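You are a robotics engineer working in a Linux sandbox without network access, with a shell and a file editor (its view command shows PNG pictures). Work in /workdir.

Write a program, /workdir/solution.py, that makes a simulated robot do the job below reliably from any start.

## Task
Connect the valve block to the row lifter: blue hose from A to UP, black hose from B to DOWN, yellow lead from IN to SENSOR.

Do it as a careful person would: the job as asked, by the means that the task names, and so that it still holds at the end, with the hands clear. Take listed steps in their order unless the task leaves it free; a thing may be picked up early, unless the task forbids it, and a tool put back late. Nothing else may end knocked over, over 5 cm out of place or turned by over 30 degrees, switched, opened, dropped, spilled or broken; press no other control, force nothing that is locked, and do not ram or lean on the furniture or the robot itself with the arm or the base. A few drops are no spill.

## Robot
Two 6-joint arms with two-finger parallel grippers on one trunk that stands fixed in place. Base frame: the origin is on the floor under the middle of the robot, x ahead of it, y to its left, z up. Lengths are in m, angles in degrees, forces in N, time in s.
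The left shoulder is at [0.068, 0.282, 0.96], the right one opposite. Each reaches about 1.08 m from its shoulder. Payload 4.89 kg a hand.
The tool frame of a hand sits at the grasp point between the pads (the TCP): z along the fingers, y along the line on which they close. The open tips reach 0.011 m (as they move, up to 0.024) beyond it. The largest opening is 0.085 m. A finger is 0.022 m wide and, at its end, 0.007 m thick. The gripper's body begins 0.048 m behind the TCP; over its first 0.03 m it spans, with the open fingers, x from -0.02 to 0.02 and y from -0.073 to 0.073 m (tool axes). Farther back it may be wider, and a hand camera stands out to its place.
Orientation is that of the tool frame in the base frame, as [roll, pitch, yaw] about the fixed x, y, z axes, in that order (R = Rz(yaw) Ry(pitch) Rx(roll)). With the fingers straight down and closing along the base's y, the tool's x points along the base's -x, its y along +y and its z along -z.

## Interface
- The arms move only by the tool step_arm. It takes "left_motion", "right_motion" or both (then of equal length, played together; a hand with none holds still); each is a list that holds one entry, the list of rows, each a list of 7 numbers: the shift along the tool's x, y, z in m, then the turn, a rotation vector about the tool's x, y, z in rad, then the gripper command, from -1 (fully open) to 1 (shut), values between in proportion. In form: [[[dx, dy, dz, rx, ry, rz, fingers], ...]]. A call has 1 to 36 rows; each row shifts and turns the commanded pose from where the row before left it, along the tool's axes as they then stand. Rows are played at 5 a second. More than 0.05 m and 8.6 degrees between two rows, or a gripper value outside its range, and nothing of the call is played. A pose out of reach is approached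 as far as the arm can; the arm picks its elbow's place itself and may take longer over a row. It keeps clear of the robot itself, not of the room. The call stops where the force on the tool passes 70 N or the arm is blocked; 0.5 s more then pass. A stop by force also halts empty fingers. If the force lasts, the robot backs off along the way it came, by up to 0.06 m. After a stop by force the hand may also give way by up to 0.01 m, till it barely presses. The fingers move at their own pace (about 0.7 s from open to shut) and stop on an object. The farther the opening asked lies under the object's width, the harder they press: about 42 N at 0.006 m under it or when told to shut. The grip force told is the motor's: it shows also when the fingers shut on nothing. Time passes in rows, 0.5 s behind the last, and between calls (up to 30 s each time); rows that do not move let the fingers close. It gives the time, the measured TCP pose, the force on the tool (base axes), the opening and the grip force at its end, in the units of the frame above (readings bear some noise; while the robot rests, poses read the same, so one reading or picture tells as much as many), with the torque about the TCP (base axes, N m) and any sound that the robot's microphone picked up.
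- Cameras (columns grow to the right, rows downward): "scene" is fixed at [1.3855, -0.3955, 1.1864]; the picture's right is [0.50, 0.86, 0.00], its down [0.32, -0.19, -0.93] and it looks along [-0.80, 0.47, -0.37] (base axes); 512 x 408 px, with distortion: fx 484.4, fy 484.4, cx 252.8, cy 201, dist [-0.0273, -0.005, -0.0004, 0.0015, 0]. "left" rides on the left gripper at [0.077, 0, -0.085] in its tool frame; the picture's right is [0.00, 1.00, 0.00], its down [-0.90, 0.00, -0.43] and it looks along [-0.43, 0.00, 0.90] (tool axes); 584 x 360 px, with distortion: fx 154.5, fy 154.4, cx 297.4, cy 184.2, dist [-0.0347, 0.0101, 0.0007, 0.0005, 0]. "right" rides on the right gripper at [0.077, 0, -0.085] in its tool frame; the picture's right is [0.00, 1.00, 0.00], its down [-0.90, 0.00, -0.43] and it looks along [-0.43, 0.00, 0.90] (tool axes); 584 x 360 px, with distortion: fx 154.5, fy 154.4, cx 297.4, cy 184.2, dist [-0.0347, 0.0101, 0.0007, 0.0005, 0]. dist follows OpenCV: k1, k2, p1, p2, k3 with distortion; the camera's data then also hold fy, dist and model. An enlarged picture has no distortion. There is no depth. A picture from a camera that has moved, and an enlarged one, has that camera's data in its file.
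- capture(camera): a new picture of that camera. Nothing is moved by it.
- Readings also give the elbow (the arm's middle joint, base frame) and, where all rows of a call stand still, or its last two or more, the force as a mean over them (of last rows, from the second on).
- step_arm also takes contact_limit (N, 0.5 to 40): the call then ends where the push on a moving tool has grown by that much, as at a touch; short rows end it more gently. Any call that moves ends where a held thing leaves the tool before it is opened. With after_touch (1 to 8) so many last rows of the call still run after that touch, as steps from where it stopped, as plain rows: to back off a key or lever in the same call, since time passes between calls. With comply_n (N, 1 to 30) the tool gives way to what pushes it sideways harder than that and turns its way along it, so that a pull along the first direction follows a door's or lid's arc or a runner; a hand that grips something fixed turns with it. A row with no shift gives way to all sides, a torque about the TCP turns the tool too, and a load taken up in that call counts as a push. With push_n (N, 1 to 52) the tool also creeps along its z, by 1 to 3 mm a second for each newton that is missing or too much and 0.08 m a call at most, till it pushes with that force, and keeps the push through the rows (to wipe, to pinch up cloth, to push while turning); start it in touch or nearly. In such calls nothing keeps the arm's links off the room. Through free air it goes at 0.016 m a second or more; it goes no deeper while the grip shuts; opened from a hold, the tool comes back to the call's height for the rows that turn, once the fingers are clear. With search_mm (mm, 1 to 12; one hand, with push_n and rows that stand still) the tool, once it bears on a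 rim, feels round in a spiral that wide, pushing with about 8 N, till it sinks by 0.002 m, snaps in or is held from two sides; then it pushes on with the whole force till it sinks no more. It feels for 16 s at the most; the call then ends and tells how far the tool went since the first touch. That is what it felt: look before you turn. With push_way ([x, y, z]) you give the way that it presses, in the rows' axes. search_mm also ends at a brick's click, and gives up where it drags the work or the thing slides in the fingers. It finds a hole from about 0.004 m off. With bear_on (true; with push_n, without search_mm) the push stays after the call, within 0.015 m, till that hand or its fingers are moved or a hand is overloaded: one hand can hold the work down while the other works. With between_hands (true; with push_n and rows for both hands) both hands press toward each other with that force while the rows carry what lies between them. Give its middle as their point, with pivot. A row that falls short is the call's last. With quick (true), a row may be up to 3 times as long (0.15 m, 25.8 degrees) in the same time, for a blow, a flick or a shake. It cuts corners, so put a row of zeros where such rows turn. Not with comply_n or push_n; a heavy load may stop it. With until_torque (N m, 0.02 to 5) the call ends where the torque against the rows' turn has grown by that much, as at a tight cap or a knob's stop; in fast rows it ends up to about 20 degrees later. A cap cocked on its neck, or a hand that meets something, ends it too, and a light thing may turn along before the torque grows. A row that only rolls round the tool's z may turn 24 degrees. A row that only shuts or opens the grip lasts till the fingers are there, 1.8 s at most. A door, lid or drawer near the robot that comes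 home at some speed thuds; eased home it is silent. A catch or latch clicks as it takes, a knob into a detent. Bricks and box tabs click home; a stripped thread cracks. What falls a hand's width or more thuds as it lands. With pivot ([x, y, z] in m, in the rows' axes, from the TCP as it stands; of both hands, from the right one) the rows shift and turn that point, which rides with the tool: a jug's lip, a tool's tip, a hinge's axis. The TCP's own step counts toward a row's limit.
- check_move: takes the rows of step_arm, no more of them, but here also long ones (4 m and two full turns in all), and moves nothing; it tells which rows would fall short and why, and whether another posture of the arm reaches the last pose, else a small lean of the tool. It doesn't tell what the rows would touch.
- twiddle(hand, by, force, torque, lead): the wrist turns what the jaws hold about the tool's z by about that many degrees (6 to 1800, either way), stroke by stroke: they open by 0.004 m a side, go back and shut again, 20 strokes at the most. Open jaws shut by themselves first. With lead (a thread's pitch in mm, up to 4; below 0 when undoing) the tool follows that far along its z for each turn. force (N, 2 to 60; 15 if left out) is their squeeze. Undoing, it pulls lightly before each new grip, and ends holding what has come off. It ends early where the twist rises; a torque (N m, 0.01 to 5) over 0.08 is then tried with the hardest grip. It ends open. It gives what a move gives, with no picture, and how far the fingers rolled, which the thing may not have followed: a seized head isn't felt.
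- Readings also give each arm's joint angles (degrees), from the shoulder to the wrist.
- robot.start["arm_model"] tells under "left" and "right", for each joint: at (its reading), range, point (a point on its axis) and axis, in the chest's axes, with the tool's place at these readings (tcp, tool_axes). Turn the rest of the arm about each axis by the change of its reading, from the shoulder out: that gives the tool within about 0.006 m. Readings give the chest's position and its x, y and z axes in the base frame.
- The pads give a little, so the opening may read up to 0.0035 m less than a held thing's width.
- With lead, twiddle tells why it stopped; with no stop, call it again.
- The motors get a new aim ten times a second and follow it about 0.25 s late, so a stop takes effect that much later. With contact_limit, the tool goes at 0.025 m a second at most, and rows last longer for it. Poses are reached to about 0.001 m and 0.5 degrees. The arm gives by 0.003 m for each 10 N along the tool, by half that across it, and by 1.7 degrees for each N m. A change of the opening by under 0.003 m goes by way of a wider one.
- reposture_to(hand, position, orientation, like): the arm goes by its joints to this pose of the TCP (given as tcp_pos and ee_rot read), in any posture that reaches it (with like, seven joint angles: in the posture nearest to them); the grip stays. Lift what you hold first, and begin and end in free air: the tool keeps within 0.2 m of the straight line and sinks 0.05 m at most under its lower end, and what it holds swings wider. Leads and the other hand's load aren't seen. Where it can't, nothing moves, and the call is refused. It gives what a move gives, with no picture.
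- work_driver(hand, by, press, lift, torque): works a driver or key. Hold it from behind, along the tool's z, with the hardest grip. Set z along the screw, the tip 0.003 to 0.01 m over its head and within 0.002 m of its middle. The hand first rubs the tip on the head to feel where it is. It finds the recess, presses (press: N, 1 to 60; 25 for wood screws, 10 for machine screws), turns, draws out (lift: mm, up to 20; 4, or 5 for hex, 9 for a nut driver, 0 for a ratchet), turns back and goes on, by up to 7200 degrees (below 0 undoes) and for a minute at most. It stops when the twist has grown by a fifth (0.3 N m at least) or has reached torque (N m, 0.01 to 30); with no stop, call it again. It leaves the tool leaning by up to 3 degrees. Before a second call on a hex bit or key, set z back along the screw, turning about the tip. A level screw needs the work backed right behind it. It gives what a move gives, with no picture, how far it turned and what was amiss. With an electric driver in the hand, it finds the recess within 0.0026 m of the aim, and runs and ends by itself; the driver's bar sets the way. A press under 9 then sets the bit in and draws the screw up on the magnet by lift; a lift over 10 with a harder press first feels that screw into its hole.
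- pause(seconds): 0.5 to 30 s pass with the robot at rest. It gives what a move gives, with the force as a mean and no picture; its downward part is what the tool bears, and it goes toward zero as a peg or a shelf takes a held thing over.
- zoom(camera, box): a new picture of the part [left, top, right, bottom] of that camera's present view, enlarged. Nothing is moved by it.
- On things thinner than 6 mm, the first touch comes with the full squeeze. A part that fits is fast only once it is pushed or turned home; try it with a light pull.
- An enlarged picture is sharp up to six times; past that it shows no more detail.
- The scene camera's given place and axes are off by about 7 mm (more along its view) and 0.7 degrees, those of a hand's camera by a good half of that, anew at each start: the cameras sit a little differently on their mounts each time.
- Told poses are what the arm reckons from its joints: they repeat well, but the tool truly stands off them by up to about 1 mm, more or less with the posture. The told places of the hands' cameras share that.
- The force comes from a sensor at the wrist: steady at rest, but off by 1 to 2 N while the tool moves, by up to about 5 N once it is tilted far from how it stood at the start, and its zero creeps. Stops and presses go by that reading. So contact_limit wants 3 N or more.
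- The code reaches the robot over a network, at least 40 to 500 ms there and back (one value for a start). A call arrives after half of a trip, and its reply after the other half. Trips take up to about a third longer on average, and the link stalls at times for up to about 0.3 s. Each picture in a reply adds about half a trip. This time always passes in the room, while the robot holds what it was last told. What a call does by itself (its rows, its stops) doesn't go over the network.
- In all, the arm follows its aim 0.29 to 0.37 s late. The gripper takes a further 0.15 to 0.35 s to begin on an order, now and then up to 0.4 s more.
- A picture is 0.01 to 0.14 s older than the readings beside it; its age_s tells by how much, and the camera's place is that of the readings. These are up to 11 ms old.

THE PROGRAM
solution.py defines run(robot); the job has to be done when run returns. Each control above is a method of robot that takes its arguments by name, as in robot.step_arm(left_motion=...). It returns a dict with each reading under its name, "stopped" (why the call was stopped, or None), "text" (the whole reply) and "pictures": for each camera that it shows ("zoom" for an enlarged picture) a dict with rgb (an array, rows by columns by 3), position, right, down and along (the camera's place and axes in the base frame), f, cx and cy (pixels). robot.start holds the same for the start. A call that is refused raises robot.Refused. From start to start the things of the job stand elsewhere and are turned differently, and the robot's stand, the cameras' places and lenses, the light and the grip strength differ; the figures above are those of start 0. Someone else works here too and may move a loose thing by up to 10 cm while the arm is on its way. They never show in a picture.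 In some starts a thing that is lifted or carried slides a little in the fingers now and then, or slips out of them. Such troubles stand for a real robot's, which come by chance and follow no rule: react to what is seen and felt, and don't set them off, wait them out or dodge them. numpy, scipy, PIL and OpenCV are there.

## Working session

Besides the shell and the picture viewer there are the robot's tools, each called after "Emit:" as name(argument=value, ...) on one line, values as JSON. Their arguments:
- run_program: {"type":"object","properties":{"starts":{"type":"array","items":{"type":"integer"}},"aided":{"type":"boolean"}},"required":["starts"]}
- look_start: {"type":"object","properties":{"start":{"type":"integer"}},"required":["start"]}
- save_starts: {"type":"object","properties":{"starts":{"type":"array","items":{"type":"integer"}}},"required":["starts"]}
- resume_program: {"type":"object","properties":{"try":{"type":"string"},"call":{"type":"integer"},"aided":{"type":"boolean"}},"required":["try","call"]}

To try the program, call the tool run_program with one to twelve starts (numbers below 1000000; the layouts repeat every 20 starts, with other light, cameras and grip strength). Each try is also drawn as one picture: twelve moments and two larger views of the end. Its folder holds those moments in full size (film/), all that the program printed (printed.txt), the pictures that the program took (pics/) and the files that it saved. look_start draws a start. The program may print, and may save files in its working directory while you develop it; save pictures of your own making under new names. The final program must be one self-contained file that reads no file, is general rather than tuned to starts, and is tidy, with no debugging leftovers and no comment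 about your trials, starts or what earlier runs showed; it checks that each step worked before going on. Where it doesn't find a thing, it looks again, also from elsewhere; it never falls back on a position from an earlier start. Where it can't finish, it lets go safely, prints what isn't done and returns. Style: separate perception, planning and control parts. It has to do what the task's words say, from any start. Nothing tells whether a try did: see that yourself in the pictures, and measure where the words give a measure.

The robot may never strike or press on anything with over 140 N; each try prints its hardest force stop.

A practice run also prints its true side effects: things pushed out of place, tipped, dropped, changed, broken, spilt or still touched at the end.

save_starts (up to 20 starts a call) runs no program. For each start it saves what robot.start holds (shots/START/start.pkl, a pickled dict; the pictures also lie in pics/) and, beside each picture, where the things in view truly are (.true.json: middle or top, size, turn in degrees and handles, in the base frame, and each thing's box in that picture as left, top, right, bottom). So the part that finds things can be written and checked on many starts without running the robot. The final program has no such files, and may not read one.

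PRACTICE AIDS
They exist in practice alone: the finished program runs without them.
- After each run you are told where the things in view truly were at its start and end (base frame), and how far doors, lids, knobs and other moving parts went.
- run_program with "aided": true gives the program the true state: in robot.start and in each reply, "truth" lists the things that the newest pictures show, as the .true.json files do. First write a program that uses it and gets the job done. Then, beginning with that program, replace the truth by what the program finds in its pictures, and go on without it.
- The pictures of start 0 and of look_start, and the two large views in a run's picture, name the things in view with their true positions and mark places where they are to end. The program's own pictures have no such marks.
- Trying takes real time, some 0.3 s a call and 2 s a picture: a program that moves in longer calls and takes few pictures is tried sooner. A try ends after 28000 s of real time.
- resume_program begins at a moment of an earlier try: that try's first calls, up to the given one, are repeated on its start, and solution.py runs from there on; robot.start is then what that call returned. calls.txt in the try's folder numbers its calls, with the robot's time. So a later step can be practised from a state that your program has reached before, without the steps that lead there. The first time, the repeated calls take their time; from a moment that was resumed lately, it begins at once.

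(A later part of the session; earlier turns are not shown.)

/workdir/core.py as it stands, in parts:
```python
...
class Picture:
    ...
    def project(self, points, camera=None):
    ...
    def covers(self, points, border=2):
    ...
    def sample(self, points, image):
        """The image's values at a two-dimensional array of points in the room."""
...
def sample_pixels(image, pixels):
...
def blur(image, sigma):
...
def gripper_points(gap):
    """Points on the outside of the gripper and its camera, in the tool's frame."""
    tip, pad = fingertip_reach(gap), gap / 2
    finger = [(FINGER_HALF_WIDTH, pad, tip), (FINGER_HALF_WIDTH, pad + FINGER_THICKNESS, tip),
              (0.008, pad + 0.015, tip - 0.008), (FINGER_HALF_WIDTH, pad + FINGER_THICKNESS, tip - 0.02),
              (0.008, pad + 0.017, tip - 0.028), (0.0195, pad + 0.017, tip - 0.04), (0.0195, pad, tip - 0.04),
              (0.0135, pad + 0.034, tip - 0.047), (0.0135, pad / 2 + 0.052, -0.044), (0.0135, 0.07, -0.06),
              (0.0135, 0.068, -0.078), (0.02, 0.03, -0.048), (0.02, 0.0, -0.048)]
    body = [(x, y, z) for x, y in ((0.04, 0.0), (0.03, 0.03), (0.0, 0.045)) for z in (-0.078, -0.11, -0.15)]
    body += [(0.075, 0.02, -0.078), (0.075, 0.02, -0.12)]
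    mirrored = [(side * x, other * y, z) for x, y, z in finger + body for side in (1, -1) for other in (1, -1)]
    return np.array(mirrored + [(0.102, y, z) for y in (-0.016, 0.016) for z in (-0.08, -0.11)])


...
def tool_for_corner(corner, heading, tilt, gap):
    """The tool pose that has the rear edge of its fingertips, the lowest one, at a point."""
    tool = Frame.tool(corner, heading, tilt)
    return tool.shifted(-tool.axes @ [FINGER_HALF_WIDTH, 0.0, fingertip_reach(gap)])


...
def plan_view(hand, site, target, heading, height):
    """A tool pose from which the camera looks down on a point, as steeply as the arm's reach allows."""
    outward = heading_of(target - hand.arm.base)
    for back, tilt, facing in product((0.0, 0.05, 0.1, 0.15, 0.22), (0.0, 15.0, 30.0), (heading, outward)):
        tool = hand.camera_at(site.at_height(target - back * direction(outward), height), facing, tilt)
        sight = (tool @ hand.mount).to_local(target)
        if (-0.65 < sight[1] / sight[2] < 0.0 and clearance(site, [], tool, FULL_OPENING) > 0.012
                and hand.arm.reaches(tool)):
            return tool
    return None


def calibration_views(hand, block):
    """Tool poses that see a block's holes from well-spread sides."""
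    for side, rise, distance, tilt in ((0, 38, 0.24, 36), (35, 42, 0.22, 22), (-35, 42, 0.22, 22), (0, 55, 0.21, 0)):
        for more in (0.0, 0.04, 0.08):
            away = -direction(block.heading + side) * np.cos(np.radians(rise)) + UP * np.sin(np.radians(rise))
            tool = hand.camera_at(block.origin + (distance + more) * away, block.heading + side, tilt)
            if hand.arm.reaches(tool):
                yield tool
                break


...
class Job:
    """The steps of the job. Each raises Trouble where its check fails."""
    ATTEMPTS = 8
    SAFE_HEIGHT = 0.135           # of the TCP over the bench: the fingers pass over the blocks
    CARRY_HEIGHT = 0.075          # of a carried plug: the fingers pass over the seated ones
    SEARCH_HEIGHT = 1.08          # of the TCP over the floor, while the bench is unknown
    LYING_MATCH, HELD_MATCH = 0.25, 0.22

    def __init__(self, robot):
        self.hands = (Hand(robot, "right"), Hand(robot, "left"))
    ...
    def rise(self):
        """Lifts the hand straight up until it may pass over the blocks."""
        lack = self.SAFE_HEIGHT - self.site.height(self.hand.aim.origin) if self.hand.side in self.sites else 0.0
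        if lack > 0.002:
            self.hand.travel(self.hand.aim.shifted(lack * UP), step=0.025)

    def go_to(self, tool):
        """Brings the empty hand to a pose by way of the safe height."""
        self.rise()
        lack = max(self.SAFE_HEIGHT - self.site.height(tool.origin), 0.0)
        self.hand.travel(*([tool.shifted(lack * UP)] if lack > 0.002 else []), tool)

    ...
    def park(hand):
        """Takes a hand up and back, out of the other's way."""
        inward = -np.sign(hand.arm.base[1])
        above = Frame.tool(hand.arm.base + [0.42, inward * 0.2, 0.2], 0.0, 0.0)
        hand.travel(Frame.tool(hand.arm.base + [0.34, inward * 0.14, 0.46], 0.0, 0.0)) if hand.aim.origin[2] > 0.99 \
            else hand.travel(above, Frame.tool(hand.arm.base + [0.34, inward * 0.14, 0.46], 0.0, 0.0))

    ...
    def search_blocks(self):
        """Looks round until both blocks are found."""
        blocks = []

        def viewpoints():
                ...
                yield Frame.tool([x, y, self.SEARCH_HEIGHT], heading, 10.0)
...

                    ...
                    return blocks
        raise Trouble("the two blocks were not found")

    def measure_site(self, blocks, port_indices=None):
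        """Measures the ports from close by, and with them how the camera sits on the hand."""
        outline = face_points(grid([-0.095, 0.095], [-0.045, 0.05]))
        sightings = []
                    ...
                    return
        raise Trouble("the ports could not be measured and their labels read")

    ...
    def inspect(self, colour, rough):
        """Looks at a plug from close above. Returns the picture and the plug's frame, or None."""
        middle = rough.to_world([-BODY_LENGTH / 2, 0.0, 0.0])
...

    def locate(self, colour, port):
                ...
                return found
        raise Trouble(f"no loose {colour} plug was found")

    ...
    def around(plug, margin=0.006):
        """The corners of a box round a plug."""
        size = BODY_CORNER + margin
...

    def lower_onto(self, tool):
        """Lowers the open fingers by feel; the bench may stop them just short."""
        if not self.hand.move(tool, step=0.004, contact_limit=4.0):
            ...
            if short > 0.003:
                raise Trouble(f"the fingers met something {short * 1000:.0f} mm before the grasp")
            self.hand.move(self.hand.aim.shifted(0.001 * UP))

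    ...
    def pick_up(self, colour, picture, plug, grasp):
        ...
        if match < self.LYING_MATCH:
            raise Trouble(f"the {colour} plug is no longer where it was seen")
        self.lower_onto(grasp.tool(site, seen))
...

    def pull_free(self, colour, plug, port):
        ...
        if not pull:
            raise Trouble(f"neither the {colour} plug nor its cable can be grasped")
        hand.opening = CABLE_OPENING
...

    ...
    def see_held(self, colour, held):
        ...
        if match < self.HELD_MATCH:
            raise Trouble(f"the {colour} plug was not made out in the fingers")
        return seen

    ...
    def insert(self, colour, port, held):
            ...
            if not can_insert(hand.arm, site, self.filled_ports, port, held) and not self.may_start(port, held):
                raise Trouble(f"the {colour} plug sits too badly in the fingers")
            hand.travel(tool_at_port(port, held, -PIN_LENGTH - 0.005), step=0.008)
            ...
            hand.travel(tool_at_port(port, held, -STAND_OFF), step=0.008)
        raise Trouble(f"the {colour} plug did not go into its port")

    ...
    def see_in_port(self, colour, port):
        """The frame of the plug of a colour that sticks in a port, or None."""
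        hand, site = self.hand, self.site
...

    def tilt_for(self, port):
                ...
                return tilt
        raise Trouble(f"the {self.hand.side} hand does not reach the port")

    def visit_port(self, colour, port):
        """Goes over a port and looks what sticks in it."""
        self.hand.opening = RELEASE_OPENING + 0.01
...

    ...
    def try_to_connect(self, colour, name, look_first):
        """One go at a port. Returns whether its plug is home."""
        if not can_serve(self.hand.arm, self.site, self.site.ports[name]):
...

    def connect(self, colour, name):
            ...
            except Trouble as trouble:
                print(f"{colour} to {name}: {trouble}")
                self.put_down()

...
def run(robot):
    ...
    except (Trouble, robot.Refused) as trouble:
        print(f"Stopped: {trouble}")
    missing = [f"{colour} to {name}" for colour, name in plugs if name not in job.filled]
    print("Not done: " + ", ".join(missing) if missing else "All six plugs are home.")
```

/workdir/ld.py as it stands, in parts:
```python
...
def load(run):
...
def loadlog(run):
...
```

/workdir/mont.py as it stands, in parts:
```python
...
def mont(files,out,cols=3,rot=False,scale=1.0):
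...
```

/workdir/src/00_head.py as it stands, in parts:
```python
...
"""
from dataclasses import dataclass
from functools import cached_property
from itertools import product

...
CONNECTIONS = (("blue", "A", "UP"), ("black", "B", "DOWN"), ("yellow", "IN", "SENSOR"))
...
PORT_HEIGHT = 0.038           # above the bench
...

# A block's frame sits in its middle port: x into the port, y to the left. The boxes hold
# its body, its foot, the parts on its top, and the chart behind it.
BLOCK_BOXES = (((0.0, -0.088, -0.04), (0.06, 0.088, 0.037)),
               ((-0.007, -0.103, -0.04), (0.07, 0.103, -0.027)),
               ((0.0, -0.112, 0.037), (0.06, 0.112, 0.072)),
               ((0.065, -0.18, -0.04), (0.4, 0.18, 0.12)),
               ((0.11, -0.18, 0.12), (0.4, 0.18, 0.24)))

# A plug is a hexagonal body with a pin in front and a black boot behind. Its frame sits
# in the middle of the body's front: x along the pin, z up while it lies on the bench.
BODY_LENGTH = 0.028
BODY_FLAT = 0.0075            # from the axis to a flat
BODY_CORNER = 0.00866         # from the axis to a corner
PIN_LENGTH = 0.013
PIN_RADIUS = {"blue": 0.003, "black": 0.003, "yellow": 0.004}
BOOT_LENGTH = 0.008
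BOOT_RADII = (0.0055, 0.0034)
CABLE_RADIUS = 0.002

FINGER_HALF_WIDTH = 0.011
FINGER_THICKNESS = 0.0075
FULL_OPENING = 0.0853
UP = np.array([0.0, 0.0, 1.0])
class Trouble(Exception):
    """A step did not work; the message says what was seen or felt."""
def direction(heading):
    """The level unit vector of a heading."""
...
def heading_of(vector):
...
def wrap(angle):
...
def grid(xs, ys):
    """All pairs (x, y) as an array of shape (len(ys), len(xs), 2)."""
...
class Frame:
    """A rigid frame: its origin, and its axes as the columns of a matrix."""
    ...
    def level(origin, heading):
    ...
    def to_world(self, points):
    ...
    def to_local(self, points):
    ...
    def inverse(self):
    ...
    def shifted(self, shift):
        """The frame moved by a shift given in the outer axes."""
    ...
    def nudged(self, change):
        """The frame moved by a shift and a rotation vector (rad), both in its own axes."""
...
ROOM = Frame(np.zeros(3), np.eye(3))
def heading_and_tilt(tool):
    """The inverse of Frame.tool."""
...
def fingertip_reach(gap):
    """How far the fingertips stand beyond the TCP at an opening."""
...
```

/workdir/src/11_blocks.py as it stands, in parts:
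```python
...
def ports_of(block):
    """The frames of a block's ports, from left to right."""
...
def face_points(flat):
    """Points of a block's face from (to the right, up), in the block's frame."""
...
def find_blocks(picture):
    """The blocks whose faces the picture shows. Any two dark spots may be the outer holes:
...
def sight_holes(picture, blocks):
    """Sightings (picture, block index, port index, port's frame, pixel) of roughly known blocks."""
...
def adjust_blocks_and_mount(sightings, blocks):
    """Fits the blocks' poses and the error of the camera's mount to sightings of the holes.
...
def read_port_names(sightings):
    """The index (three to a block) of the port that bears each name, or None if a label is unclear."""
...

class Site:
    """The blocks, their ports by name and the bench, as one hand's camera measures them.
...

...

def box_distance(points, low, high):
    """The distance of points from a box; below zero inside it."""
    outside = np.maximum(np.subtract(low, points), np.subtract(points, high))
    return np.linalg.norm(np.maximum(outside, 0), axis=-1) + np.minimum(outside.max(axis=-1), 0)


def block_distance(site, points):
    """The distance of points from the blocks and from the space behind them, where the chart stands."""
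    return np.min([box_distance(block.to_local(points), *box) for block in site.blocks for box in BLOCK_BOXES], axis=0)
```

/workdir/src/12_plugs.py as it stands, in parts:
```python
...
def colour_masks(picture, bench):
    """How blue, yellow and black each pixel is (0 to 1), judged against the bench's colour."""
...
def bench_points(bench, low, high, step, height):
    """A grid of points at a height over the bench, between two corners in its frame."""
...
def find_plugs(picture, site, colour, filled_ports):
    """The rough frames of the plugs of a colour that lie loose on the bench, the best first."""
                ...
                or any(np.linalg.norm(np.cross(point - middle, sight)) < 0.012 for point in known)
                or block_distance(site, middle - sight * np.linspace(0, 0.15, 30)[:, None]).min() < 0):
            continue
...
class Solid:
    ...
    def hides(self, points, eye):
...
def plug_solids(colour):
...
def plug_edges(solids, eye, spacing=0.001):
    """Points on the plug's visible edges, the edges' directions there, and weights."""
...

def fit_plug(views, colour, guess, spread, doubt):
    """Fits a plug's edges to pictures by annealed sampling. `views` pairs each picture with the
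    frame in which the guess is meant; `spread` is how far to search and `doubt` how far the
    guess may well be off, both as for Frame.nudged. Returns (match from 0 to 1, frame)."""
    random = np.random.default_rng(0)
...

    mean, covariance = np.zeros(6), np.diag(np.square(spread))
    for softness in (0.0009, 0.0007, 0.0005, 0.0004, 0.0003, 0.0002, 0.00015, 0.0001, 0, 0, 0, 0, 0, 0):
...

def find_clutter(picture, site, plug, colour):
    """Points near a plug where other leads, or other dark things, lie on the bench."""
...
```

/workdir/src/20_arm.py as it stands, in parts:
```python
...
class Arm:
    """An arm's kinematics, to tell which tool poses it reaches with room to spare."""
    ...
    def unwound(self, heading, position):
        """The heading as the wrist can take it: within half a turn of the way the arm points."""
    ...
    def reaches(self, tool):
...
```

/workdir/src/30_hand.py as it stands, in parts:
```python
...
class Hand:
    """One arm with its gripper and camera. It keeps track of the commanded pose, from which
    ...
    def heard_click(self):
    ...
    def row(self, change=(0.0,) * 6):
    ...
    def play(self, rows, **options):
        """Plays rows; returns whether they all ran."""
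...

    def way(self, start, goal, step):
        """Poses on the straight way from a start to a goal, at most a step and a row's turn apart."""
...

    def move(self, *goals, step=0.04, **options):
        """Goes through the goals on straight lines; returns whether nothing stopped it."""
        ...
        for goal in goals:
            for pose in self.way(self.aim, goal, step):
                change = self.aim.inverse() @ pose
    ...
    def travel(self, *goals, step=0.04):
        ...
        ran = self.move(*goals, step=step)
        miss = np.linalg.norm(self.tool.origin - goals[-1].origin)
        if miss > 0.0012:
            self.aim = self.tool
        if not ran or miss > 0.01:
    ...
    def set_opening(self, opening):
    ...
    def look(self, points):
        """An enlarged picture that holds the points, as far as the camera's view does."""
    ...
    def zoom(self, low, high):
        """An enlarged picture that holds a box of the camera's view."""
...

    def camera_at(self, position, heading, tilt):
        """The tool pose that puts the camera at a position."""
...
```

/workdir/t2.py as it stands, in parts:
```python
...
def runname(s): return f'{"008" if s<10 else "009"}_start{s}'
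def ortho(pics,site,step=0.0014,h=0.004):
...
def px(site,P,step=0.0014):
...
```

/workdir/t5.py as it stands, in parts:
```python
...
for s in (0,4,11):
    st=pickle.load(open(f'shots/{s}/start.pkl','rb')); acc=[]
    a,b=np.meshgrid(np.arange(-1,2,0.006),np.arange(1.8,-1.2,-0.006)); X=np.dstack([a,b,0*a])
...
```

View /workdir/v/a.png

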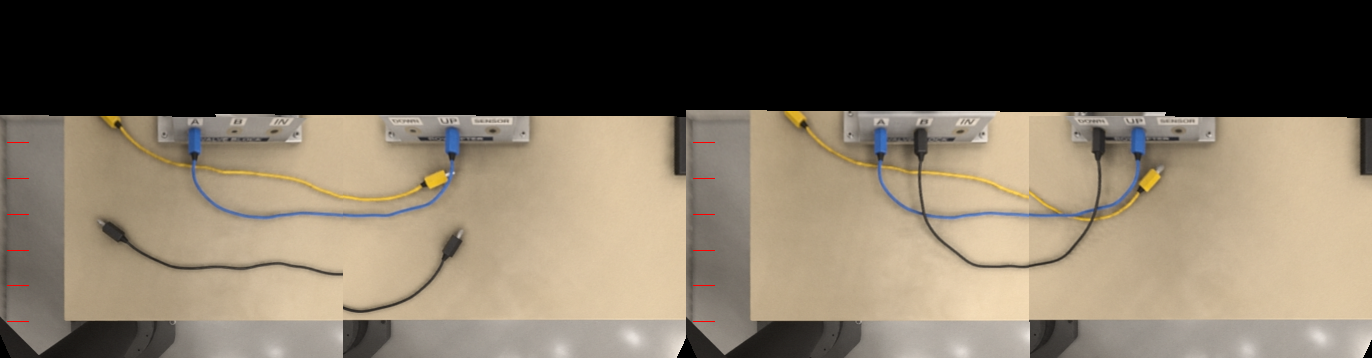

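```bash
cd /workdir; cp -r src src_v1; python3 - <<'EOF'
import re
p='src/00_head.py'; s=open(p).read()
old=s[s.index("# A block's frame sits"):s.index("# A plug is a hexagonal")]
s=s.replace(old,'''# A block's frame sits in its middle port: x into the port, y to the left. The boxes hold
# its body, its foot and the parts on its top.
BLOCK_BOXES = (((0.0, -0.088, -0.04), (0.06, 0.088, 0.037)),
               ((-0.007, -0.103, -0.04), (0.07, 0.103, -0.027)),
               ((0.0, -0.112, 0.037), (0.06, 0.112, 0.072)))

# The bench's frame lies on the bench between the blocks and has their axes. The hands keep
# out of these boxes, behind and beside the blocks, where the chart and other things stand.
KEEP_OUT_BOXES = (((0.075, -0.33, 0.0), (0.5, 0.33, 0.05)),
                  ((0.105, -0.33, 0.05), (0.5, 0.33, 0.12)),
                  ((0.15, -0.33, 0.12), (0.5, 0.33, 0.27)),
                  ((-0.06, -0.8, 0.0), (0.5, -0.455, 0.09)))
WORK_AREA = ((-0.2, -0.37, -1.0), (0.0, 0.35, 1.0))       # where a plug may be laid

''')
s=s.replace("CABLE_RADIUS = 0.002\n","CABLE_RADIUS = 0.002\nCABLE_LENGTH = 0.43           # from boot to boot\nPLUG_LENGTH = BODY_LENGTH + BOOT_LENGTH\n")
s=s.replace("from dataclasses import dataclass\n","from dataclasses import dataclass, replace\n")
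open(p,'w').write(s)

p='src/11_blocks.py'; s=open(p).read()
s=s[:s.index('class Site:')]+'''def box_distance(points, low, high):
    """The distance of points from a box; below zero inside it."""
    outside = np.maximum(np.subtract(low, points), np.subtract(points, high))
    return np.linalg.norm(np.maximum(outside, 0), axis=-1) + np.minimum(outside.max(axis=-1), 0)


class Site:
    """The blocks, their ports by name and the bench, as one hand's camera measures them."""

    def __init__(self, blocks, port_indices):
        self.blocks, self.port_indices = blocks, port_indices
        ports = [port for block in blocks for port in ports_of(block)]
        self.ports = {name: ports[index] for name, index in port_indices.items()}
        self.bench = Frame.level(np.mean([block.origin for block in blocks], axis=0) - PORT_HEIGHT * UP,
                                 heading_of(sum(block.axes[:, 0] for block in blocks)))

    def height(self, points):
        return np.asarray(points)[..., 2] - self.bench.origin[2]

    def at_height(self, point, height):
        return np.array([point[0], point[1], self.bench.origin[2] + height])

    def along(self, point):
        """How far a point lies to the left of the middle between the blocks."""
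        return float(self.bench.to_local(point)[1])

    def distance(self, points):
        """The distance of points from the blocks and from the space round them that is not free."""
        boxes = [(block, box) for block in self.blocks for box in BLOCK_BOXES] + [(self.bench, box) for box in KEEP_OUT_BOXES]
        return np.min([box_distance(frame.to_local(points), *box) for frame, box in boxes], axis=0)
'''
open(p,'w').write(s)

p='src/12_plugs.py'; s=open(p).read()
s=s.replace("block_distance(site, middle","site.distance(middle")
s=s.replace('''def fit_plug(views, colour, guess, spread, doubt):
    """Fits a plug's edges to pictures by annealed sampling. `views` pairs each picture with the
    frame in which the guess is meant; `spread` is how far to search and `doubt` how far the
    guess may well be off, both as for Frame.nudged. Returns (match from 0 to 1, frame)."""''','@@@')
a=s.index('@@@'); b=s.index("    mean, covariance = np.zeros(6)")
s=s[:a]+'''def fit_plug(picture, colour, guess, spread, doubt, slot=np.inf):
    """Fits a plug's edges to a picture by annealed sampling. `spread` is how far to search and
    `doubt` how far the guess may well be off, both as for Frame.nudged. Of a plug between the
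    pads, only the edges within a slot's width count. Returns (match from 0 to 1, frame)."""
    random = np.random.default_rng(0)
    solids = plug_solids(colour)
    camera = guess.inverse() @ picture.camera

    def matches(changes, mean, softness):
        current = ROOM.nudged(mean)
        points, tangents, weights = plug_edges(solids, current.to_local(camera.origin))
        flat = (picture.project(current.to_world(points + 1e-4 * tangents), camera)
                - picture.project(current.to_world(points), camera))
        weights = weights * np.linalg.norm(flat, axis=1) * (np.abs(points @ current.axes.T @ camera.axes[:, 0]) < slot / 2)
        angle = 2 * np.arctan2(flat[:, 0], -flat[:, 1])
        turns = Rotation.from_rotvec(changes[:, 3:]).as_matrix()
        pixels = picture.project(points @ turns.transpose(0, 2, 1) + changes[:, None, :3], camera)
        sigma = softness * picture.focal / np.linalg.norm(camera.origin)
        field = sample_pixels(blur(picture.edges, sigma) * np.hypot(1, sigma / 0.9) if sigma else picture.edges, pixels)
        return np.clip(field[..., 0] * np.cos(angle) + field[..., 1] * np.sin(angle), 0, 1) @ weights / weights.sum()

'''+s[b:]
s=s[:s.index('def find_clutter')]+'''def colour_share(picture, site, plug, colour):
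    """How much of the upper side of a plug's body has a colour."""
    top = grid(np.linspace(-BODY_LENGTH + 0.004, -0.003, 8), [-0.003, 0.0, 0.003])
    points = plug.origin + top @ plug.axes[:, :1].T.repeat(2, axis=0) * 0
    return float(picture.sample(points, colour_masks(picture, site.bench)[colour]).mean())


@dataclass(frozen=True)
class Clutter:
    """Points of the bench that are taken, as seen from above."""
    points: np.ndarray
    tall: np.ndarray              # which of them stand higher than a cable that lies flat
    own: np.ndarray               # which have the colour of the lead that is dealt with

    def only(self, chosen):
        return Clutter(self.points[chosen], self.tall[chosen], self.own[chosen])

    def with_tall(self, points):
        count = len(points)
        return Clutter(np.vstack([self.points, points]), np.r_[self.tall, np.ones(count, bool)],
                       np.r_[self.own, np.zeros(count, bool)])


def find_clutter(pictures, site, filled_ports, plug, colour, step=0.0015):
    """Everything but one plug that lies on the bench. Other plugs, cables that hang from their
    ports and cables that lie across this plug count as tall."""
    points = bench_points(site.bench, (-0.3, -0.48), (0.12, 0.48), step, 2 * CABLE_RADIUS)
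    nearest = np.argmin([np.linalg.norm(points - picture.camera.origin, axis=-1) + ~picture.covers(points)
                         for picture in pictures], axis=0)
    own, foreign, body, whole = np.zeros((4, *nearest.shape), bool)
    for index, picture in enumerate(pictures):
        shown = (nearest == index) & picture.covers(points)
        for name, mask in colour_masks(picture, site.bench).items():
            (own if name == colour else foreign)[shown & (picture.sample(points, mask) > 0.6)] = True
        near = shown & (np.linalg.norm(points - plug.origin, axis=-1) < 0.06)
        hidden = [solid.hides(plug.to_local(points[near]), plug.to_local(picture.camera.origin)) for solid in plug_solids(colour)]
        body[near], whole[near] = hidden[0] & ~hidden[1], np.any(hidden, axis=0)
    across = foreign & ndimage.binary_erosion(body)
    taken = ndimage.binary_opening((own | foreign) & ~ndimage.binary_dilation(whole, iterations=2) | across, np.ones((2, 2)))
    tall = across | ndimage.binary_dilation(ndimage.binary_opening(taken, np.ones((7, 7))), iterations=3)
    for port in filled_ports:
        tall |= np.linalg.norm(points - port.origin, axis=-1) < 0.1
    return Clutter(points[taken], tall[taken], own[taken])


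def trace_cable(picture, site, plug, colour, step=0.004):
    """Level frames along the cable behind a plug, a step apart, each pointing toward the plug.
    A beam search follows the cable's colour, also under other cables."""
    masks = colour_masks(picture, site.bench)
    worth = blur(1.3 * masks[colour] + 0.4 * np.max(list(masks.values()), axis=0), 1.0) - 0.6
    turns = np.arange(-20.0, 21.0, 4.0)
    paths = np.array([[[*site.at_height(plug.to_world([-PLUG_LENGTH, 0, 0]), 2 * CABLE_RADIUS), plug.heading]]])
    scores, best = np.zeros(1), (0.0, paths[0])
    for _ in range(int(0.3 / step)):
        headings = paths[:, -1, 3:] + turns
        points = paths[:, -1, None, :3] - step * np.dstack([np.cos(np.radians(headings)), np.sin(np.radians(headings)), 0 * headings])
        totals = scores[:, None] + np.where(picture.covers(points), picture.sample(points, worth), -0.6) - (turns / 30) ** 2
        order = np.argsort(-totals.ravel())
        cells = np.round(np.dstack([points[..., :2] / 0.001, headings / 8]).reshape(-1, 3))
        kept = np.unravel_index(order[np.sort(np.unique(cells[order], axis=0, return_index=True)[1])[:400]], totals.shape)
        paths = np.concatenate([paths[kept[0]], np.column_stack([points[kept], headings[kept]])[:, None]], axis=1)
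        scores = totals[kept]
        best = max(best, (scores[0], paths[0]), key=lambda entry: entry[0])
    return [Frame.level(row[:3], row[3]) for row in best[1]]


'''
s=s.replace('''    top = grid(np.linspace(-BODY_LENGTH + 0.004, -0.003, 8), [-0.003, 0.0, 0.003])
    points = plug.origin + top @ plug.axes[:, :1].T.repeat(2, axis=0) * 0
''','''    points = plug.to_world([[(x, 0.0, 0.0) for x in np.linspace(-0.02, -0.002, 10)]]) + BODY_FLAT * UP
''')
open(p,'w').write(s)
EOF
cat > src/21_plan.py <<'EOF'
TILTS = (15.0, 8.0, 22.0, 30.0, 38.0)   # of the wrist, back from a plug's pin; the handiest first
STAND_OFF = PIN_LENGTH + 0.012          # from the face to the body's front, before a push
RELEASE_OPENING = 0.028
CABLE_OPENING = 0.018
LOW_TIPS, HIGH_TIPS = 0.0015, 0.0045    # over the bench: high fingertips pass over a flat cable
NO_CLUTTER = Clutter(np.zeros((0, 3)), np.zeros(0, bool), np.zeros(0, bool))


def gripper_points(gap):
    """Points on the outside of the gripper and its camera, in the tool's frame."""
    tip, pad = fingertip_reach(gap), gap / 2
    finger = [(FINGER_HALF_WIDTH, pad, tip), (FINGER_HALF_WIDTH, pad + FINGER_THICKNESS, tip),
              (0.008, pad + 0.015, tip - 0.008), (FINGER_HALF_WIDTH, pad + FINGER_THICKNESS, tip - 0.02),
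              (0.008, pad + 0.017, tip - 0.028), (0.0195, pad + 0.017, tip - 0.04), (0.0195, pad, tip - 0.04),
              (0.0135, pad + 0.034, tip - 0.047), (0.0135, pad / 2 + 0.052, -0.044), (0.0135, 0.07, -0.06),
              (0.0135, 0.068, -0.078), (0.02, 0.03, -0.048), (0.02, 0.0, -0.048)]
    body = [(x, y, z) for x, y in ((0.04, 0.0), (0.03, 0.03), (0.0, 0.045)) for z in (-0.078, -0.11, -0.15)]
    body += [(0.075, 0.02, -0.078), (0.075, 0.02, -0.12)]
    mirrored = [(side * x, other * y, z) for x, y, z in finger + body for side in (1, -1) for other in (1, -1)]
    return np.array(mirrored + [(0.102, y, z) for y in (-0.016, 0.016) for z in (-0.08, -0.11)])


def plug_corners(plug, margin=0.0):
    """The corners of a box round a plug."""
    size = BODY_CORNER + margin
    return plug.to_world(list(product((-PLUG_LENGTH - margin, PIN_LENGTH + margin), (-size, size), (-size, size))))


def tool_for_corner(corner, heading, tilt, gap):
    """The tool pose that has the rear edge of its fingertips, the lowest one, at a point."""
    tool = Frame.tool(corner, heading, tilt)
    return tool.shifted(-tool.axes @ [FINGER_HALF_WIDTH, 0.0, fingertip_reach(gap)])


def lean_of(held):
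    """The tool's tilt at which a plug, given in the tool's frame, lies level."""
    return np.degrees(np.arctan2(held.axes[2, 0], -held.axes[0, 0]))


def tool_holding(place, held, depth=0.0):
    """The tool pose that brings a held plug in line with a level frame, such as a port's, with
    the front of its body at a depth beyond the frame's origin."""
    skew = np.degrees(np.arcsin(held.axes[1, 0]))
    tool = Frame.tool(place.to_world([depth, 0.0, 0.0]), place.heading - skew, lean_of(held))
    return tool.shifted(-tool.axes @ held.origin)


@dataclass(frozen=True)
class Grasp:
    """A hold on a plug's body. With a twist, the plug turns into line as the fingers close."""
    tilt: float = TILTS[0]
    twist: float = 0.0
    set_back: float = 0.0
    play: float = 0.008
    tips: float = LOW_TIPS

    @property
    def opening(self):
        return 2 * (BODY_CORNER + FINGER_HALF_WIDTH * abs(np.sin(np.radians(self.twist))) + self.play)

    def tool(self, site, plug):
        reach = FINGER_HALF_WIDTH * np.cos(np.radians(self.tilt))
        middle = plug.to_world([-0.004 - self.set_back - reach, 0.0, 0.0])
        sink = min(0.006 + 0.006 * np.sin(np.radians(self.tilt)), site.height(middle) - self.tips)
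        heading = plug.heading + self.twist
        return tool_for_corner(middle - reach * direction(heading) - sink * UP, heading, self.tilt, 2 * BODY_CORNER)

    def held(self, site, plug):
        """The plug's frame in the tool's, once the fingers have closed."""
        return replace(self, twist=0.0).tool(site, plug).inverse() @ plug


def hanging_cable(first, second):
    """Points along the bow that a lead will make between two ports."""
    share = np.linspace(0.0, 1.0, 200)[:, None]
    weights = [(1 - share) ** 3, 3 * share * (1 - share) ** 2, 3 * share ** 2 * (1 - share), share ** 3]
    for arm in np.arange(0.02, 0.4, 0.005):
        corners = [port.to_world([-PLUG_LENGTH - out, 0, 0]) for port, out in ((first, 0), (first, arm), (second, arm), (second, 0))]
        bow = sum(weight * corner for weight, corner in zip(weights, corners))
        if np.linalg.norm(np.diff(bow, axis=0), axis=1).sum() > CABLE_LENGTH - 0.01:
            break
    return np.vstack([bow] + [port.to_world(-share * [PLUG_LENGTH, 0, 0])[::10] for port in (first, second)])


@dataclass(frozen=True)
class Planner:
    """Chooses poses for one arm among the blocks, the plugs that sit in ports and the clutter."""
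    arm: Arm
    site: Site
    filled_ports: list
    clutter: Clutter = NO_CLUTTER

    def clearance(self, tool, gap):
        """How far the gripper keeps from the blocks, the things round them and the seated plugs."""
        points = tool.to_world(gripper_points(gap))
        seated = [box_distance(port.to_local(points), (-0.045, -0.009, -0.009), (0.0, 0.009, 0.009)) for port in self.filled_ports]
        return float(np.min([self.site.distance(points), *seated]))

    def room(self, tool, gap):
        """The least clearance on the way straight down to a pose."""
        return min(self.clearance(tool.shifted(rise * UP), gap) for rise in (0.0, 0.015, 0.03, 0.05))

    def reaches_from_above(self, tool):
        return self.arm.reaches(tool) and self.arm.reaches(tool.shifted(0.12 * UP))

    def clutter_under(self, tool, opening, margin):
        """How many tall points of the clutter, and how many in all, lie under or between the fingertips."""
        tips = Frame.level(tool.to_world([0.0, 0.0, fingertip_reach(opening)]), heading_and_tilt(tool)[0])
        local = np.abs(tips.to_local(self.clutter.points))
        under = (local[:, 0] < FINGER_HALF_WIDTH + margin) & (local[:, 1] < opening / 2 + FINGER_THICKNESS + margin)
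        return int(np.count_nonzero(under & self.clutter.tall)), int(np.count_nonzero(under))

    # -- At a port ---------------------------------------------------------------------

    def can_insert(self, port, held):
        return (self.clearance(tool_holding(port, held), RELEASE_OPENING) > -0.001
                and self.arm.reaches(tool_holding(port, held, 0.006))
                and self.reaches_from_above(tool_holding(port, held, -STAND_OFF)))

    def grasp_at(self, port):
        """A grasp with which the arm can push a plug into a port, or None."""
        grasps = (Grasp(tilt, set_back=0.001, play=0.007) for tilt in TILTS)
        return next((grasp for grasp in grasps if self.can_insert(port, grasp.held(self.site, port))), None)

    # -- On the bench ------------------------------------------------------------------

    def grasp(self, plug, port=None):
        """The best grasp of a lying plug, or None. Given a port, it has to suit that too."""
        near = replace(self, clutter=self.clutter.only(np.linalg.norm(self.clutter.points - plug.origin, axis=1) < 0.08))
        options = []
        for values in product(TILTS, (0.0, 12.0, -12.0, 24.0, -24.0), (0.0, 0.005), (0.008, 0.004), (LOW_TIPS, HIGH_TIPS)):
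            grasp = Grasp(*values)
            tool = grasp.tool(self.site, plug)
            bite = self.site.height(plug.to_world([-BODY_LENGTH / 2, 0, 0])) - self.site.height(tool.to_world([0, 0, fingertip_reach(2 * BODY_CORNER)]))
            tall, any_height = near.clutter_under(tool, grasp.opening, 0.002)
            if bite < -0.001 or (tall if grasp.tips == HIGH_TIPS else any_height) > 2:
                continue
            room = self.room(tool, grasp.opening)
            if room > 0.002:
                cost = (abs(grasp.tilt - TILTS[0]) / 10 + abs(grasp.twist) / 10 + grasp.set_back / 0.004
                        + (0.008 - grasp.play) / 0.006 + max(0.002 - bite, 0) / 0.001 + max(0.008 - room, 0) / 0.002
                        + any_height / 100 + near.clutter_under(tool, grasp.opening, 0.008)[0] / 30)
                options.append((cost, grasp, tool))
        for _, grasp, tool in sorted(options, key=lambda option: option[0])[:40]:
            if self.reaches_from_above(tool) and (port is None or self.can_insert(port, grasp.held(self.site, plug))):
                return grasp
        return None

    def crowding(self, plug):
        """How hard it would be to grasp a plug at a place: 0 in the open, infinite where it can't be done."""
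        tool = Grasp().tool(self.site, plug)
        room = self.room(tool, Grasp().opening)
        if (room < 0.006 or self.site.distance(plug_corners(plug)).min() < 0.004
                or box_distance(self.site.bench.to_local(plug.origin), *WORK_AREA) > 0
                or self.clutter_under(tool, Grasp().opening, 0.006)[0]):
            return np.inf
        return (max(0.02 - room, 0) / 0.01 + self.clutter_under(tool, Grasp().opening, 0.008)[1] / 60
                + self.clutter_under(tool, Grasp().opening, 0.025)[0] / 40)

    def foreseeing(self, connections):
        """The planner as it will be once the pairs of ports are connected."""
        cables = np.vstack([hanging_cable(*pair) for pair in connections])
        return replace(self, filled_ports=[port for pair in connections for port in pair], clutter=self.clutter.with_tall(cables))

    def would_wind(self, plug, port):
        """Whether a plug would have to be carried over two or more seated leads to get to its port.
        With its cable under them, that would tie them together."""
        ends = sorted([self.site.along(plug.origin), self.site.along(port.origin)])
        return sum(ends[0] < self.site.along(filled.origin) < ends[1] for filled in self.filled_ports) >= 2

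    def is_hemmed_in(self, plug, port):
        """Whether a plug lies under the seated leads near their ports, or would wind round them."""
        middle = plug.to_world([-BODY_LENGTH / 2, 0.0, 0.0])
        tool = Grasp().tool(self.site, plug)
        near_port = any(np.linalg.norm((middle - filled.origin)[:2]) < 0.125 for filled in self.filled_ports)
        return self.would_wind(plug, port) or near_port and self.clutter_under(tool, Grasp().opening, 0.012)[0] > 0

    def place_near(self, port):
        """A place near its port where a plug can be laid and grasped again, or None."""
        options = []
        side = np.sign(self.site.along(port.origin))
        for depth, along, turn in product(np.arange(-0.07, 0.0, 0.015), np.arange(-0.18, 0.181, 0.015), (0.0, 25.0, -25.0, 50.0, -50.0)):
            place = Frame.level(self.site.at_height(port.to_world([depth, along, 0.0]), BODY_FLAT), port.heading + turn)
            if not self.would_wind(place, port):
                options.append((self.crowding(place) + abs(along) / 0.08 + abs(turn - 15 * side) / 50, place))
        for cost, place in sorted(options, key=lambda option: option[0])[:30]:
            if np.isfinite(cost) and self.reaches_from_above(Grasp().tool(self.site, place)):
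                return place
        return None

    def pull(self, plug, cable, random):
        """How to draw a plug into the open by its cable, given as traced: the tool poses at the
        grip and at the end of the pull, or None. The choice varies from call to call."""
        site, points = self.site, self.clutter.points
        line = np.array([frame.origin for frame in cable])
        on_line = np.linalg.norm(points[:, None, :2] - line[None, :, :2], axis=-1).min(axis=1) < 0.006
        others = replace(self, clutter=self.clutter.only(~(on_line & self.clutter.own)))
        grips = []
        for frame, length in list(zip(cable, np.linalg.norm(line[1] - line[0]) * np.arange(len(cable))))[4:-2:2]:
            for tilt, twist in product((5.0, 20.0), (0.0, 20.0, -20.0)):
                grip = tool_for_corner(site.at_height(frame.to_world([-FINGER_HALF_WIDTH, 0, 0]), 0.0),
                                       frame.heading + twist, tilt, 2 * CABLE_RADIUS)
                if (others.clutter_under(grip, CABLE_OPENING, 0.002)[1] <= 2 and self.room(grip, CABLE_OPENING) > 0.004
                        and self.reaches_from_above(grip)):
                    grips.append((grip, length))
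                    break
        boot = site.at_height(plug.to_world([-PLUG_LENGTH, 0.0, 0.0]), BODY_FLAT)
        options = []
        for (grip, length), turn, travel in product(grips[:12:3], np.arange(-75.0, 76.0, 15.0), (0.04, 0.07, 0.1, 0.14, 0.18, 0.22)):
            heading = heading_of(boot - grip.origin) + turn
            drawn = Frame.level(boot - (travel - PLUG_LENGTH) * direction(heading), heading)
            end = tool_for_corner(site.at_height(boot - (travel + length + FINGER_HALF_WIDTH) * direction(heading), 0.012),
                                  heading, heading_and_tilt(grip)[1], 2 * CABLE_RADIUS)
            snags = site.distance(np.linspace(boot, drawn.origin, 12)).min() < BODY_CORNER
            options.append((others.crowding(drawn) + 3 * snags + travel / 0.12 + length / 0.1 + abs(turn) / 60
                            + random.uniform(0.0, 1.0), grip, end))
        for cost, grip, end in sorted(options, key=lambda option: option[0]):
            way = straight_way(self.arm, grip.shifted(0.012 * UP), end, 0.015)
            if (np.isfinite(cost) and box_distance(site.bench.to_local(end.origin), *WORK_AREA) < 0.06
                    and all(self.clearance(tool, CABLE_OPENING) > 0.004 and others.clutter_under(tool, 0.0, 0.0)[0] <= 2 for tool in way)
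                    and self.reaches_from_above(end)):
                return grip, end
        return None

    def carry(self, start, goal, held, height):
        """The tool poses that take a held plug from a start to a goal at a height over the bench,
        or None if that way is not clear."""
        lifted, over = (tool.shifted((height - self.site.height(tool.to_world(held.origin))) * UP) for tool in (start, goal))
        clear = all(self.clearance(tool, 2 * BODY_CORNER) > 0.002 and self.site.distance(plug_corners(tool @ held)).min() > 0.002
                    for tool in straight_way(self.arm, lifted, over, 0.01))
        return [lifted, over, goal] if clear else None

    # -- Views -------------------------------------------------------------------------

    def view_from_above(self, mount, target, height):
        """A tool pose from which the camera looks down on a point, as steeply as the arm's reach allows."""
        outward = heading_of(target - self.arm.base)
        for back, tilt, facing in product((0.0, 0.05, 0.1, 0.15, 0.22), (0.0, 15.0, 30.0), (self.site.bench.heading, outward)):
            tool = tool_with_camera_at(mount, self.site.at_height(target - back * direction(outward), height), facing, tilt)
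            sight = (tool @ mount).to_local(target)
            if -0.65 < sight[1] / sight[2] < 0.0 and self.clearance(tool, FULL_OPENING) > 0.012 and self.arm.reaches(tool):
                return tool
        return None


def tool_with_camera_at(mount, position, heading, tilt):
    tool = Frame.tool(position, heading, tilt)
    return tool.shifted(-tool.axes @ mount.origin)


def calibration_views(arm, mount, block):
    """Tool poses that see a block's holes from well-spread sides."""
    for side, rise, distance, tilt in ((0, 38, 0.24, 36), (35, 42, 0.22, 22), (-35, 42, 0.22, 22), (0, 55, 0.21, 0)):
        away = -direction(block.heading + side) * np.cos(np.radians(rise)) + UP * np.sin(np.radians(rise))
        tools = (tool_with_camera_at(mount, block.origin + (distance + more) * away, block.heading + side, tilt)
                 for more in (0.0, 0.04, 0.08))
        yield from islice(filter(arm.reaches, tools), 1)


EOF
cat >> src/20_arm.py <<'EOF'

def straight_way(arm, start, goal, step):
    """Tool poses on the straight way from a start to a goal, at most a step and a row's turn apart."""
    first, last = [np.array([*pose.origin, arm.unwound(heading_and_tilt(pose)[0], pose.origin), heading_and_tilt(pose)[1]])
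                   for pose in (start, goal)]
    count = max(np.linalg.norm((last - first)[:3]) / step, np.linalg.norm((last - first)[3:]) / 7.0, 1)
    return [Frame.tool(values[:3], *values[3:]) for values in np.linspace(first, last, int(np.ceil(count)) + 1)[1:]]


EOF
sed -i 's/^from itertools import product/from itertools import islice, product/' src/00_head.py
python3 - <<'EOF'
p='/workdir/src/30_hand.py'; s=open(p).read()
a=s.index('    def way(self'); b=s.index('    def move(self')
s=s[:a]+s[b:]
s=s.replace("self.way(self.aim, goal, step)","straight_way(self.arm, self.aim, goal, step)")
s=s[:s.index('    def camera_at')]+'\n'
s=s.replace('''        miss = np.linalg.norm(self.tool.origin - goals[-1].origin)
        if miss > 0.0012:
''','''        miss = np.linalg.norm(self.tool.origin - goals[-1].origin)
        if miss > 0.001:
''')
open(p,'w').write(s)
EOF
cat > src/31_job.py <<'EOF'
class Job:
    """The steps of the job. Each raises Trouble where its check fails."""
    ATTEMPTS = 10
    SAFE_HEIGHT = 0.135           # of the TCP over the bench: the fingers pass over the blocks
    CARRY_HEIGHTS = (0.075, 0.125)  # of a carried plug: over the seated plugs, and over the blocks
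    SEARCH_HEIGHT = 1.08          # of the TCP over the floor, while the bench is unknown
    LEAST_MATCH = 0.28            # of a plug's edges with a picture
    PUSHES = (16.0, 21.0)         # the usual push on a plug, and the hardest
    GIVE = np.array([0.00022, 0.00013, 0.00022])     # m for each N: into a port, across it, upward

    def __init__(self, robot):
        self.hands = (Hand(robot, "right"), Hand(robot, "left"))
        self.hand = self.hands[0]
        self.sites = {}           # by the side of the hand that measured them
        self.tried = set()        # names of the ports that a plug was brought to
        self.filled = set()       # names of the ports whose plug is home
        self.load = None          # the plug in the fingers: its frame in the tool's, and where it lay
        self.random = np.random.default_rng(0)

    @property
    def site(self):
        return self.sites[self.hand.side]

    @property
    def other_hand(self):
        return self.hands[self.hand is self.hands[0]]

    @property
    def filled_ports(self):
        return [self.site.ports[name] for name in self.filled]

    @property
    def planner(self):
        return Planner(self.hand.arm, self.site, self.filled_ports)

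    def planner_round(self, plug, colour, pictures):
        """A planner that knows what the pictures show besides a plug."""
        return replace(self.planner, clutter=find_clutter(pictures, self.site, self.filled_ports, plug, colour))

    # -- Getting about -----------------------------------------------------------------

    def rise(self):
        """Lifts the hand straight up until it may pass over the blocks."""
        lack = self.SAFE_HEIGHT - self.site.height(self.hand.aim.origin)
        if lack > 0.002:
            self.hand.travel(self.hand.aim.shifted(lack * UP), step=0.025)

    def go_to(self, tool):
        """Brings the empty hand to a pose by way of the safe height."""
        self.rise()
        lack = self.SAFE_HEIGHT - self.site.height(tool.origin)
        self.hand.travel(*([tool.shifted(lack * UP)] if lack > 0.002 else []), tool)

    @staticmethod
    def hover(hand, site):
        """Takes a hand to a place high over the bench, in front of the blocks."""
        place = site.bench.to_world([-0.2, 0.0, 0.33])
        hand.travel(Frame.tool(place, heading_of(place - hand.arm.base), 0.0))

    @staticmethod
    def park(hand):
        """Takes a hand up and back, out of the other's way."""
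        hand.travel(Frame.tool(hand.arm.base + [0.34, -0.14 * np.sign(hand.arm.base[1]), 0.46], 0.0, 0.0))

    def change_hands(self):
        site = self.site
        self.rise()
        self.hover(self.hand, site)
        self.park(self.hand)
        self.hand = self.other_hand
        self.hover(self.hand, site)
        if self.hand.side not in self.sites:
            self.sites[self.hand.side] = site
            self.measure_site(site.blocks, site.port_indices)

    # -- The blocks --------------------------------------------------------------------

    def survey(self):
        self.park(self.other_hand)
        self.measure_site(self.search_blocks())

    def search_blocks(self):
        """Looks round until both blocks are found."""
        blocks = []

        def viewpoints():
            for x, y, heading in ((0.5, -0.1, 45), (0.62, -0.12, 90), (0.45, -0.05, 0), (0.45, 0.05, -45), (0.45, -0.3, 20)):
                yield Frame.tool([x, y, self.SEARCH_HEIGHT], heading, 10.0)
                for sideways in (-0.16, 0.16) if blocks else ():
                    place = blocks[0].to_world([-0.2, sideways, 0.0])
                    yield Frame.tool([place[0], place[1], self.SEARCH_HEIGHT], blocks[0].heading, 15.0)

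        size = np.array(self.hand.lens["rgb"].shape[1::-1])
        for tool in filter(self.hand.arm.reaches, viewpoints()):
            self.hand.travel(tool)
            for left in (0.25, 0.04, 0.46):
                for block in find_blocks(self.hand.zoom(size * [left, 0.17], size * [left + 0.5, 0.67])):
                    if all(np.linalg.norm(block.origin - other.origin) > 0.1 for other in blocks):
                        blocks.append(block)
                if len(blocks) == 2:
                    return blocks
        raise Trouble("the two blocks were not found")

    def measure_site(self, blocks, port_indices=None):
        """Measures the ports from close by, and with them how the camera sits on the hand."""
        hand = self.hand
        outline = face_points(grid([-0.095, 0.095], [-0.045, 0.05]))
        sightings = []
        for round_number in range(3):
            for block in blocks:
                for tool in calibration_views(hand.arm, hand.mount, block.shifted(0.015 * round_number * UP)):
                    hand.travel(tool)
                    sightings += sight_holes(hand.look(block.to_world(outline)), blocks)
            counts = [sum(sighting[1] == index for sighting in sightings) for index in range(len(blocks))]
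            if min(counts) >= 5 and sum(counts) >= 14:
                mount_error, measured, misfit = adjust_blocks_and_mount(sightings, blocks)
                port_indices = port_indices or read_port_names(sightings)
                if misfit < 0.0006 and port_indices:
                    hand.mount_error = mount_error
                    self.sites[hand.side] = Site(measured, port_indices)
                    return
        raise Trouble("the ports could not be measured and their labels read")

    # -- Finding a plug ----------------------------------------------------------------

    def look_down(self, target, height, reach):
        """A picture of the bench within a reach (ahead and sideways) of a point, or None."""
        tool = self.planner.view_from_above(self.hand.mount, target, height)
        if tool is None:
            return None
        self.rise()
        self.hand.opening = FULL_OPENING
        self.go_to(tool)
        corners = [(ahead * reach[0], sideways * reach[1], 0.0) for ahead in (-1, 1) for sideways in (-1, 1)]
        return self.hand.look(Frame.level(self.site.at_height(target, 0.0), heading_and_tilt(tool)[0]).to_world(corners))

    def overviews(self, places):
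        """Pictures of the bench round some places, given in its frame; each is taken when asked for."""
        pictures = (self.look_down(self.site.bench.to_world([*place, 0.0]), 0.34, (0.17, 0.24)) for place in places)
        return filter(None, pictures)

    def inspect(self, colour, rough):
        """Looks at a plug from close above. Returns the picture and the plug's frame, or None."""
        picture = self.look_down(rough.to_world([-BODY_LENGTH / 2, 0.0, 0.0]), 0.225, (0.055, 0.08))
        for guess in find_plugs(picture, self.site, colour, self.filled_ports) if picture else ():
            match, plug = fit_plug(picture, colour, guess, [0.002, 0.002, 0.002, 0.12, 0.06, 0.08],
                                   [0.005, 0.005, 0.002, 0.2, 0.1, 0.2])
            if match > self.LEAST_MATCH:
                return picture, plug
        return None

    def locate(self, colour, port):
        """Finds a loose plug of a colour; of two, the one on the port's side. Returns as inspect does."""
        side = np.sign(self.site.along(port.origin))
        alone = any(name in self.filled for lead, *names in CONNECTIONS if lead == colour for name in names)
        places = [(-0.09, 0.2 * side), (-0.09, -0.2 * side), (-0.13, 0.0), (-0.03, 0.33 * side), (-0.2, 0.1 * side), (-0.03, 0.08 * side)]
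        later = []
        for count, picture in enumerate(self.overviews(places), 1):
            later += find_plugs(picture, self.site, colour, self.filled_ports)
            later.sort(key=lambda rough: side * self.site.along(rough.origin))
            while later and (alone or side * self.site.along(later[-1].origin) > (0.1 if count == 1 else -0.06)):
                if found := self.inspect(colour, later.pop()):
                    return found
        for rough in reversed(later):
            if found := self.inspect(colour, rough):
                return found
        raise Trouble(f"no loose {colour} plug was found")

    # -- Picking up and laying down ----------------------------------------------------

    def lower_onto(self, tool):
        """Lowers the open fingers by feel; the bench may stop them just short."""
        if not self.hand.move(tool, step=0.004, contact_limit=4.0):
            short = np.linalg.norm(self.hand.tool.origin - tool.origin)
            if short > 0.003:
                raise Trouble(f"the fingers met something {short * 1000:.0f} mm before the grasp")
            self.hand.move(self.hand.aim.shifted(0.001 * UP))

    def check_grip(self):
        if not 2 * BODY_FLAT - 0.002 < self.hand.gap < 2 * BODY_CORNER + 0.0012:
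            raise Trouble(f"the fingers stand {self.hand.gap * 1000:.1f} mm apart, which is not a plug's width")

    def pick_up(self, colour, plug, grasp):
        """Grasps a lying plug after a last look from just above it."""
        hand, site = self.hand, self.site
        hand.opening = grasp.opening
        self.go_to(grasp.tool(site, plug).shifted(0.028 * UP))
        picture = hand.look(plug_corners(plug, 0.006))
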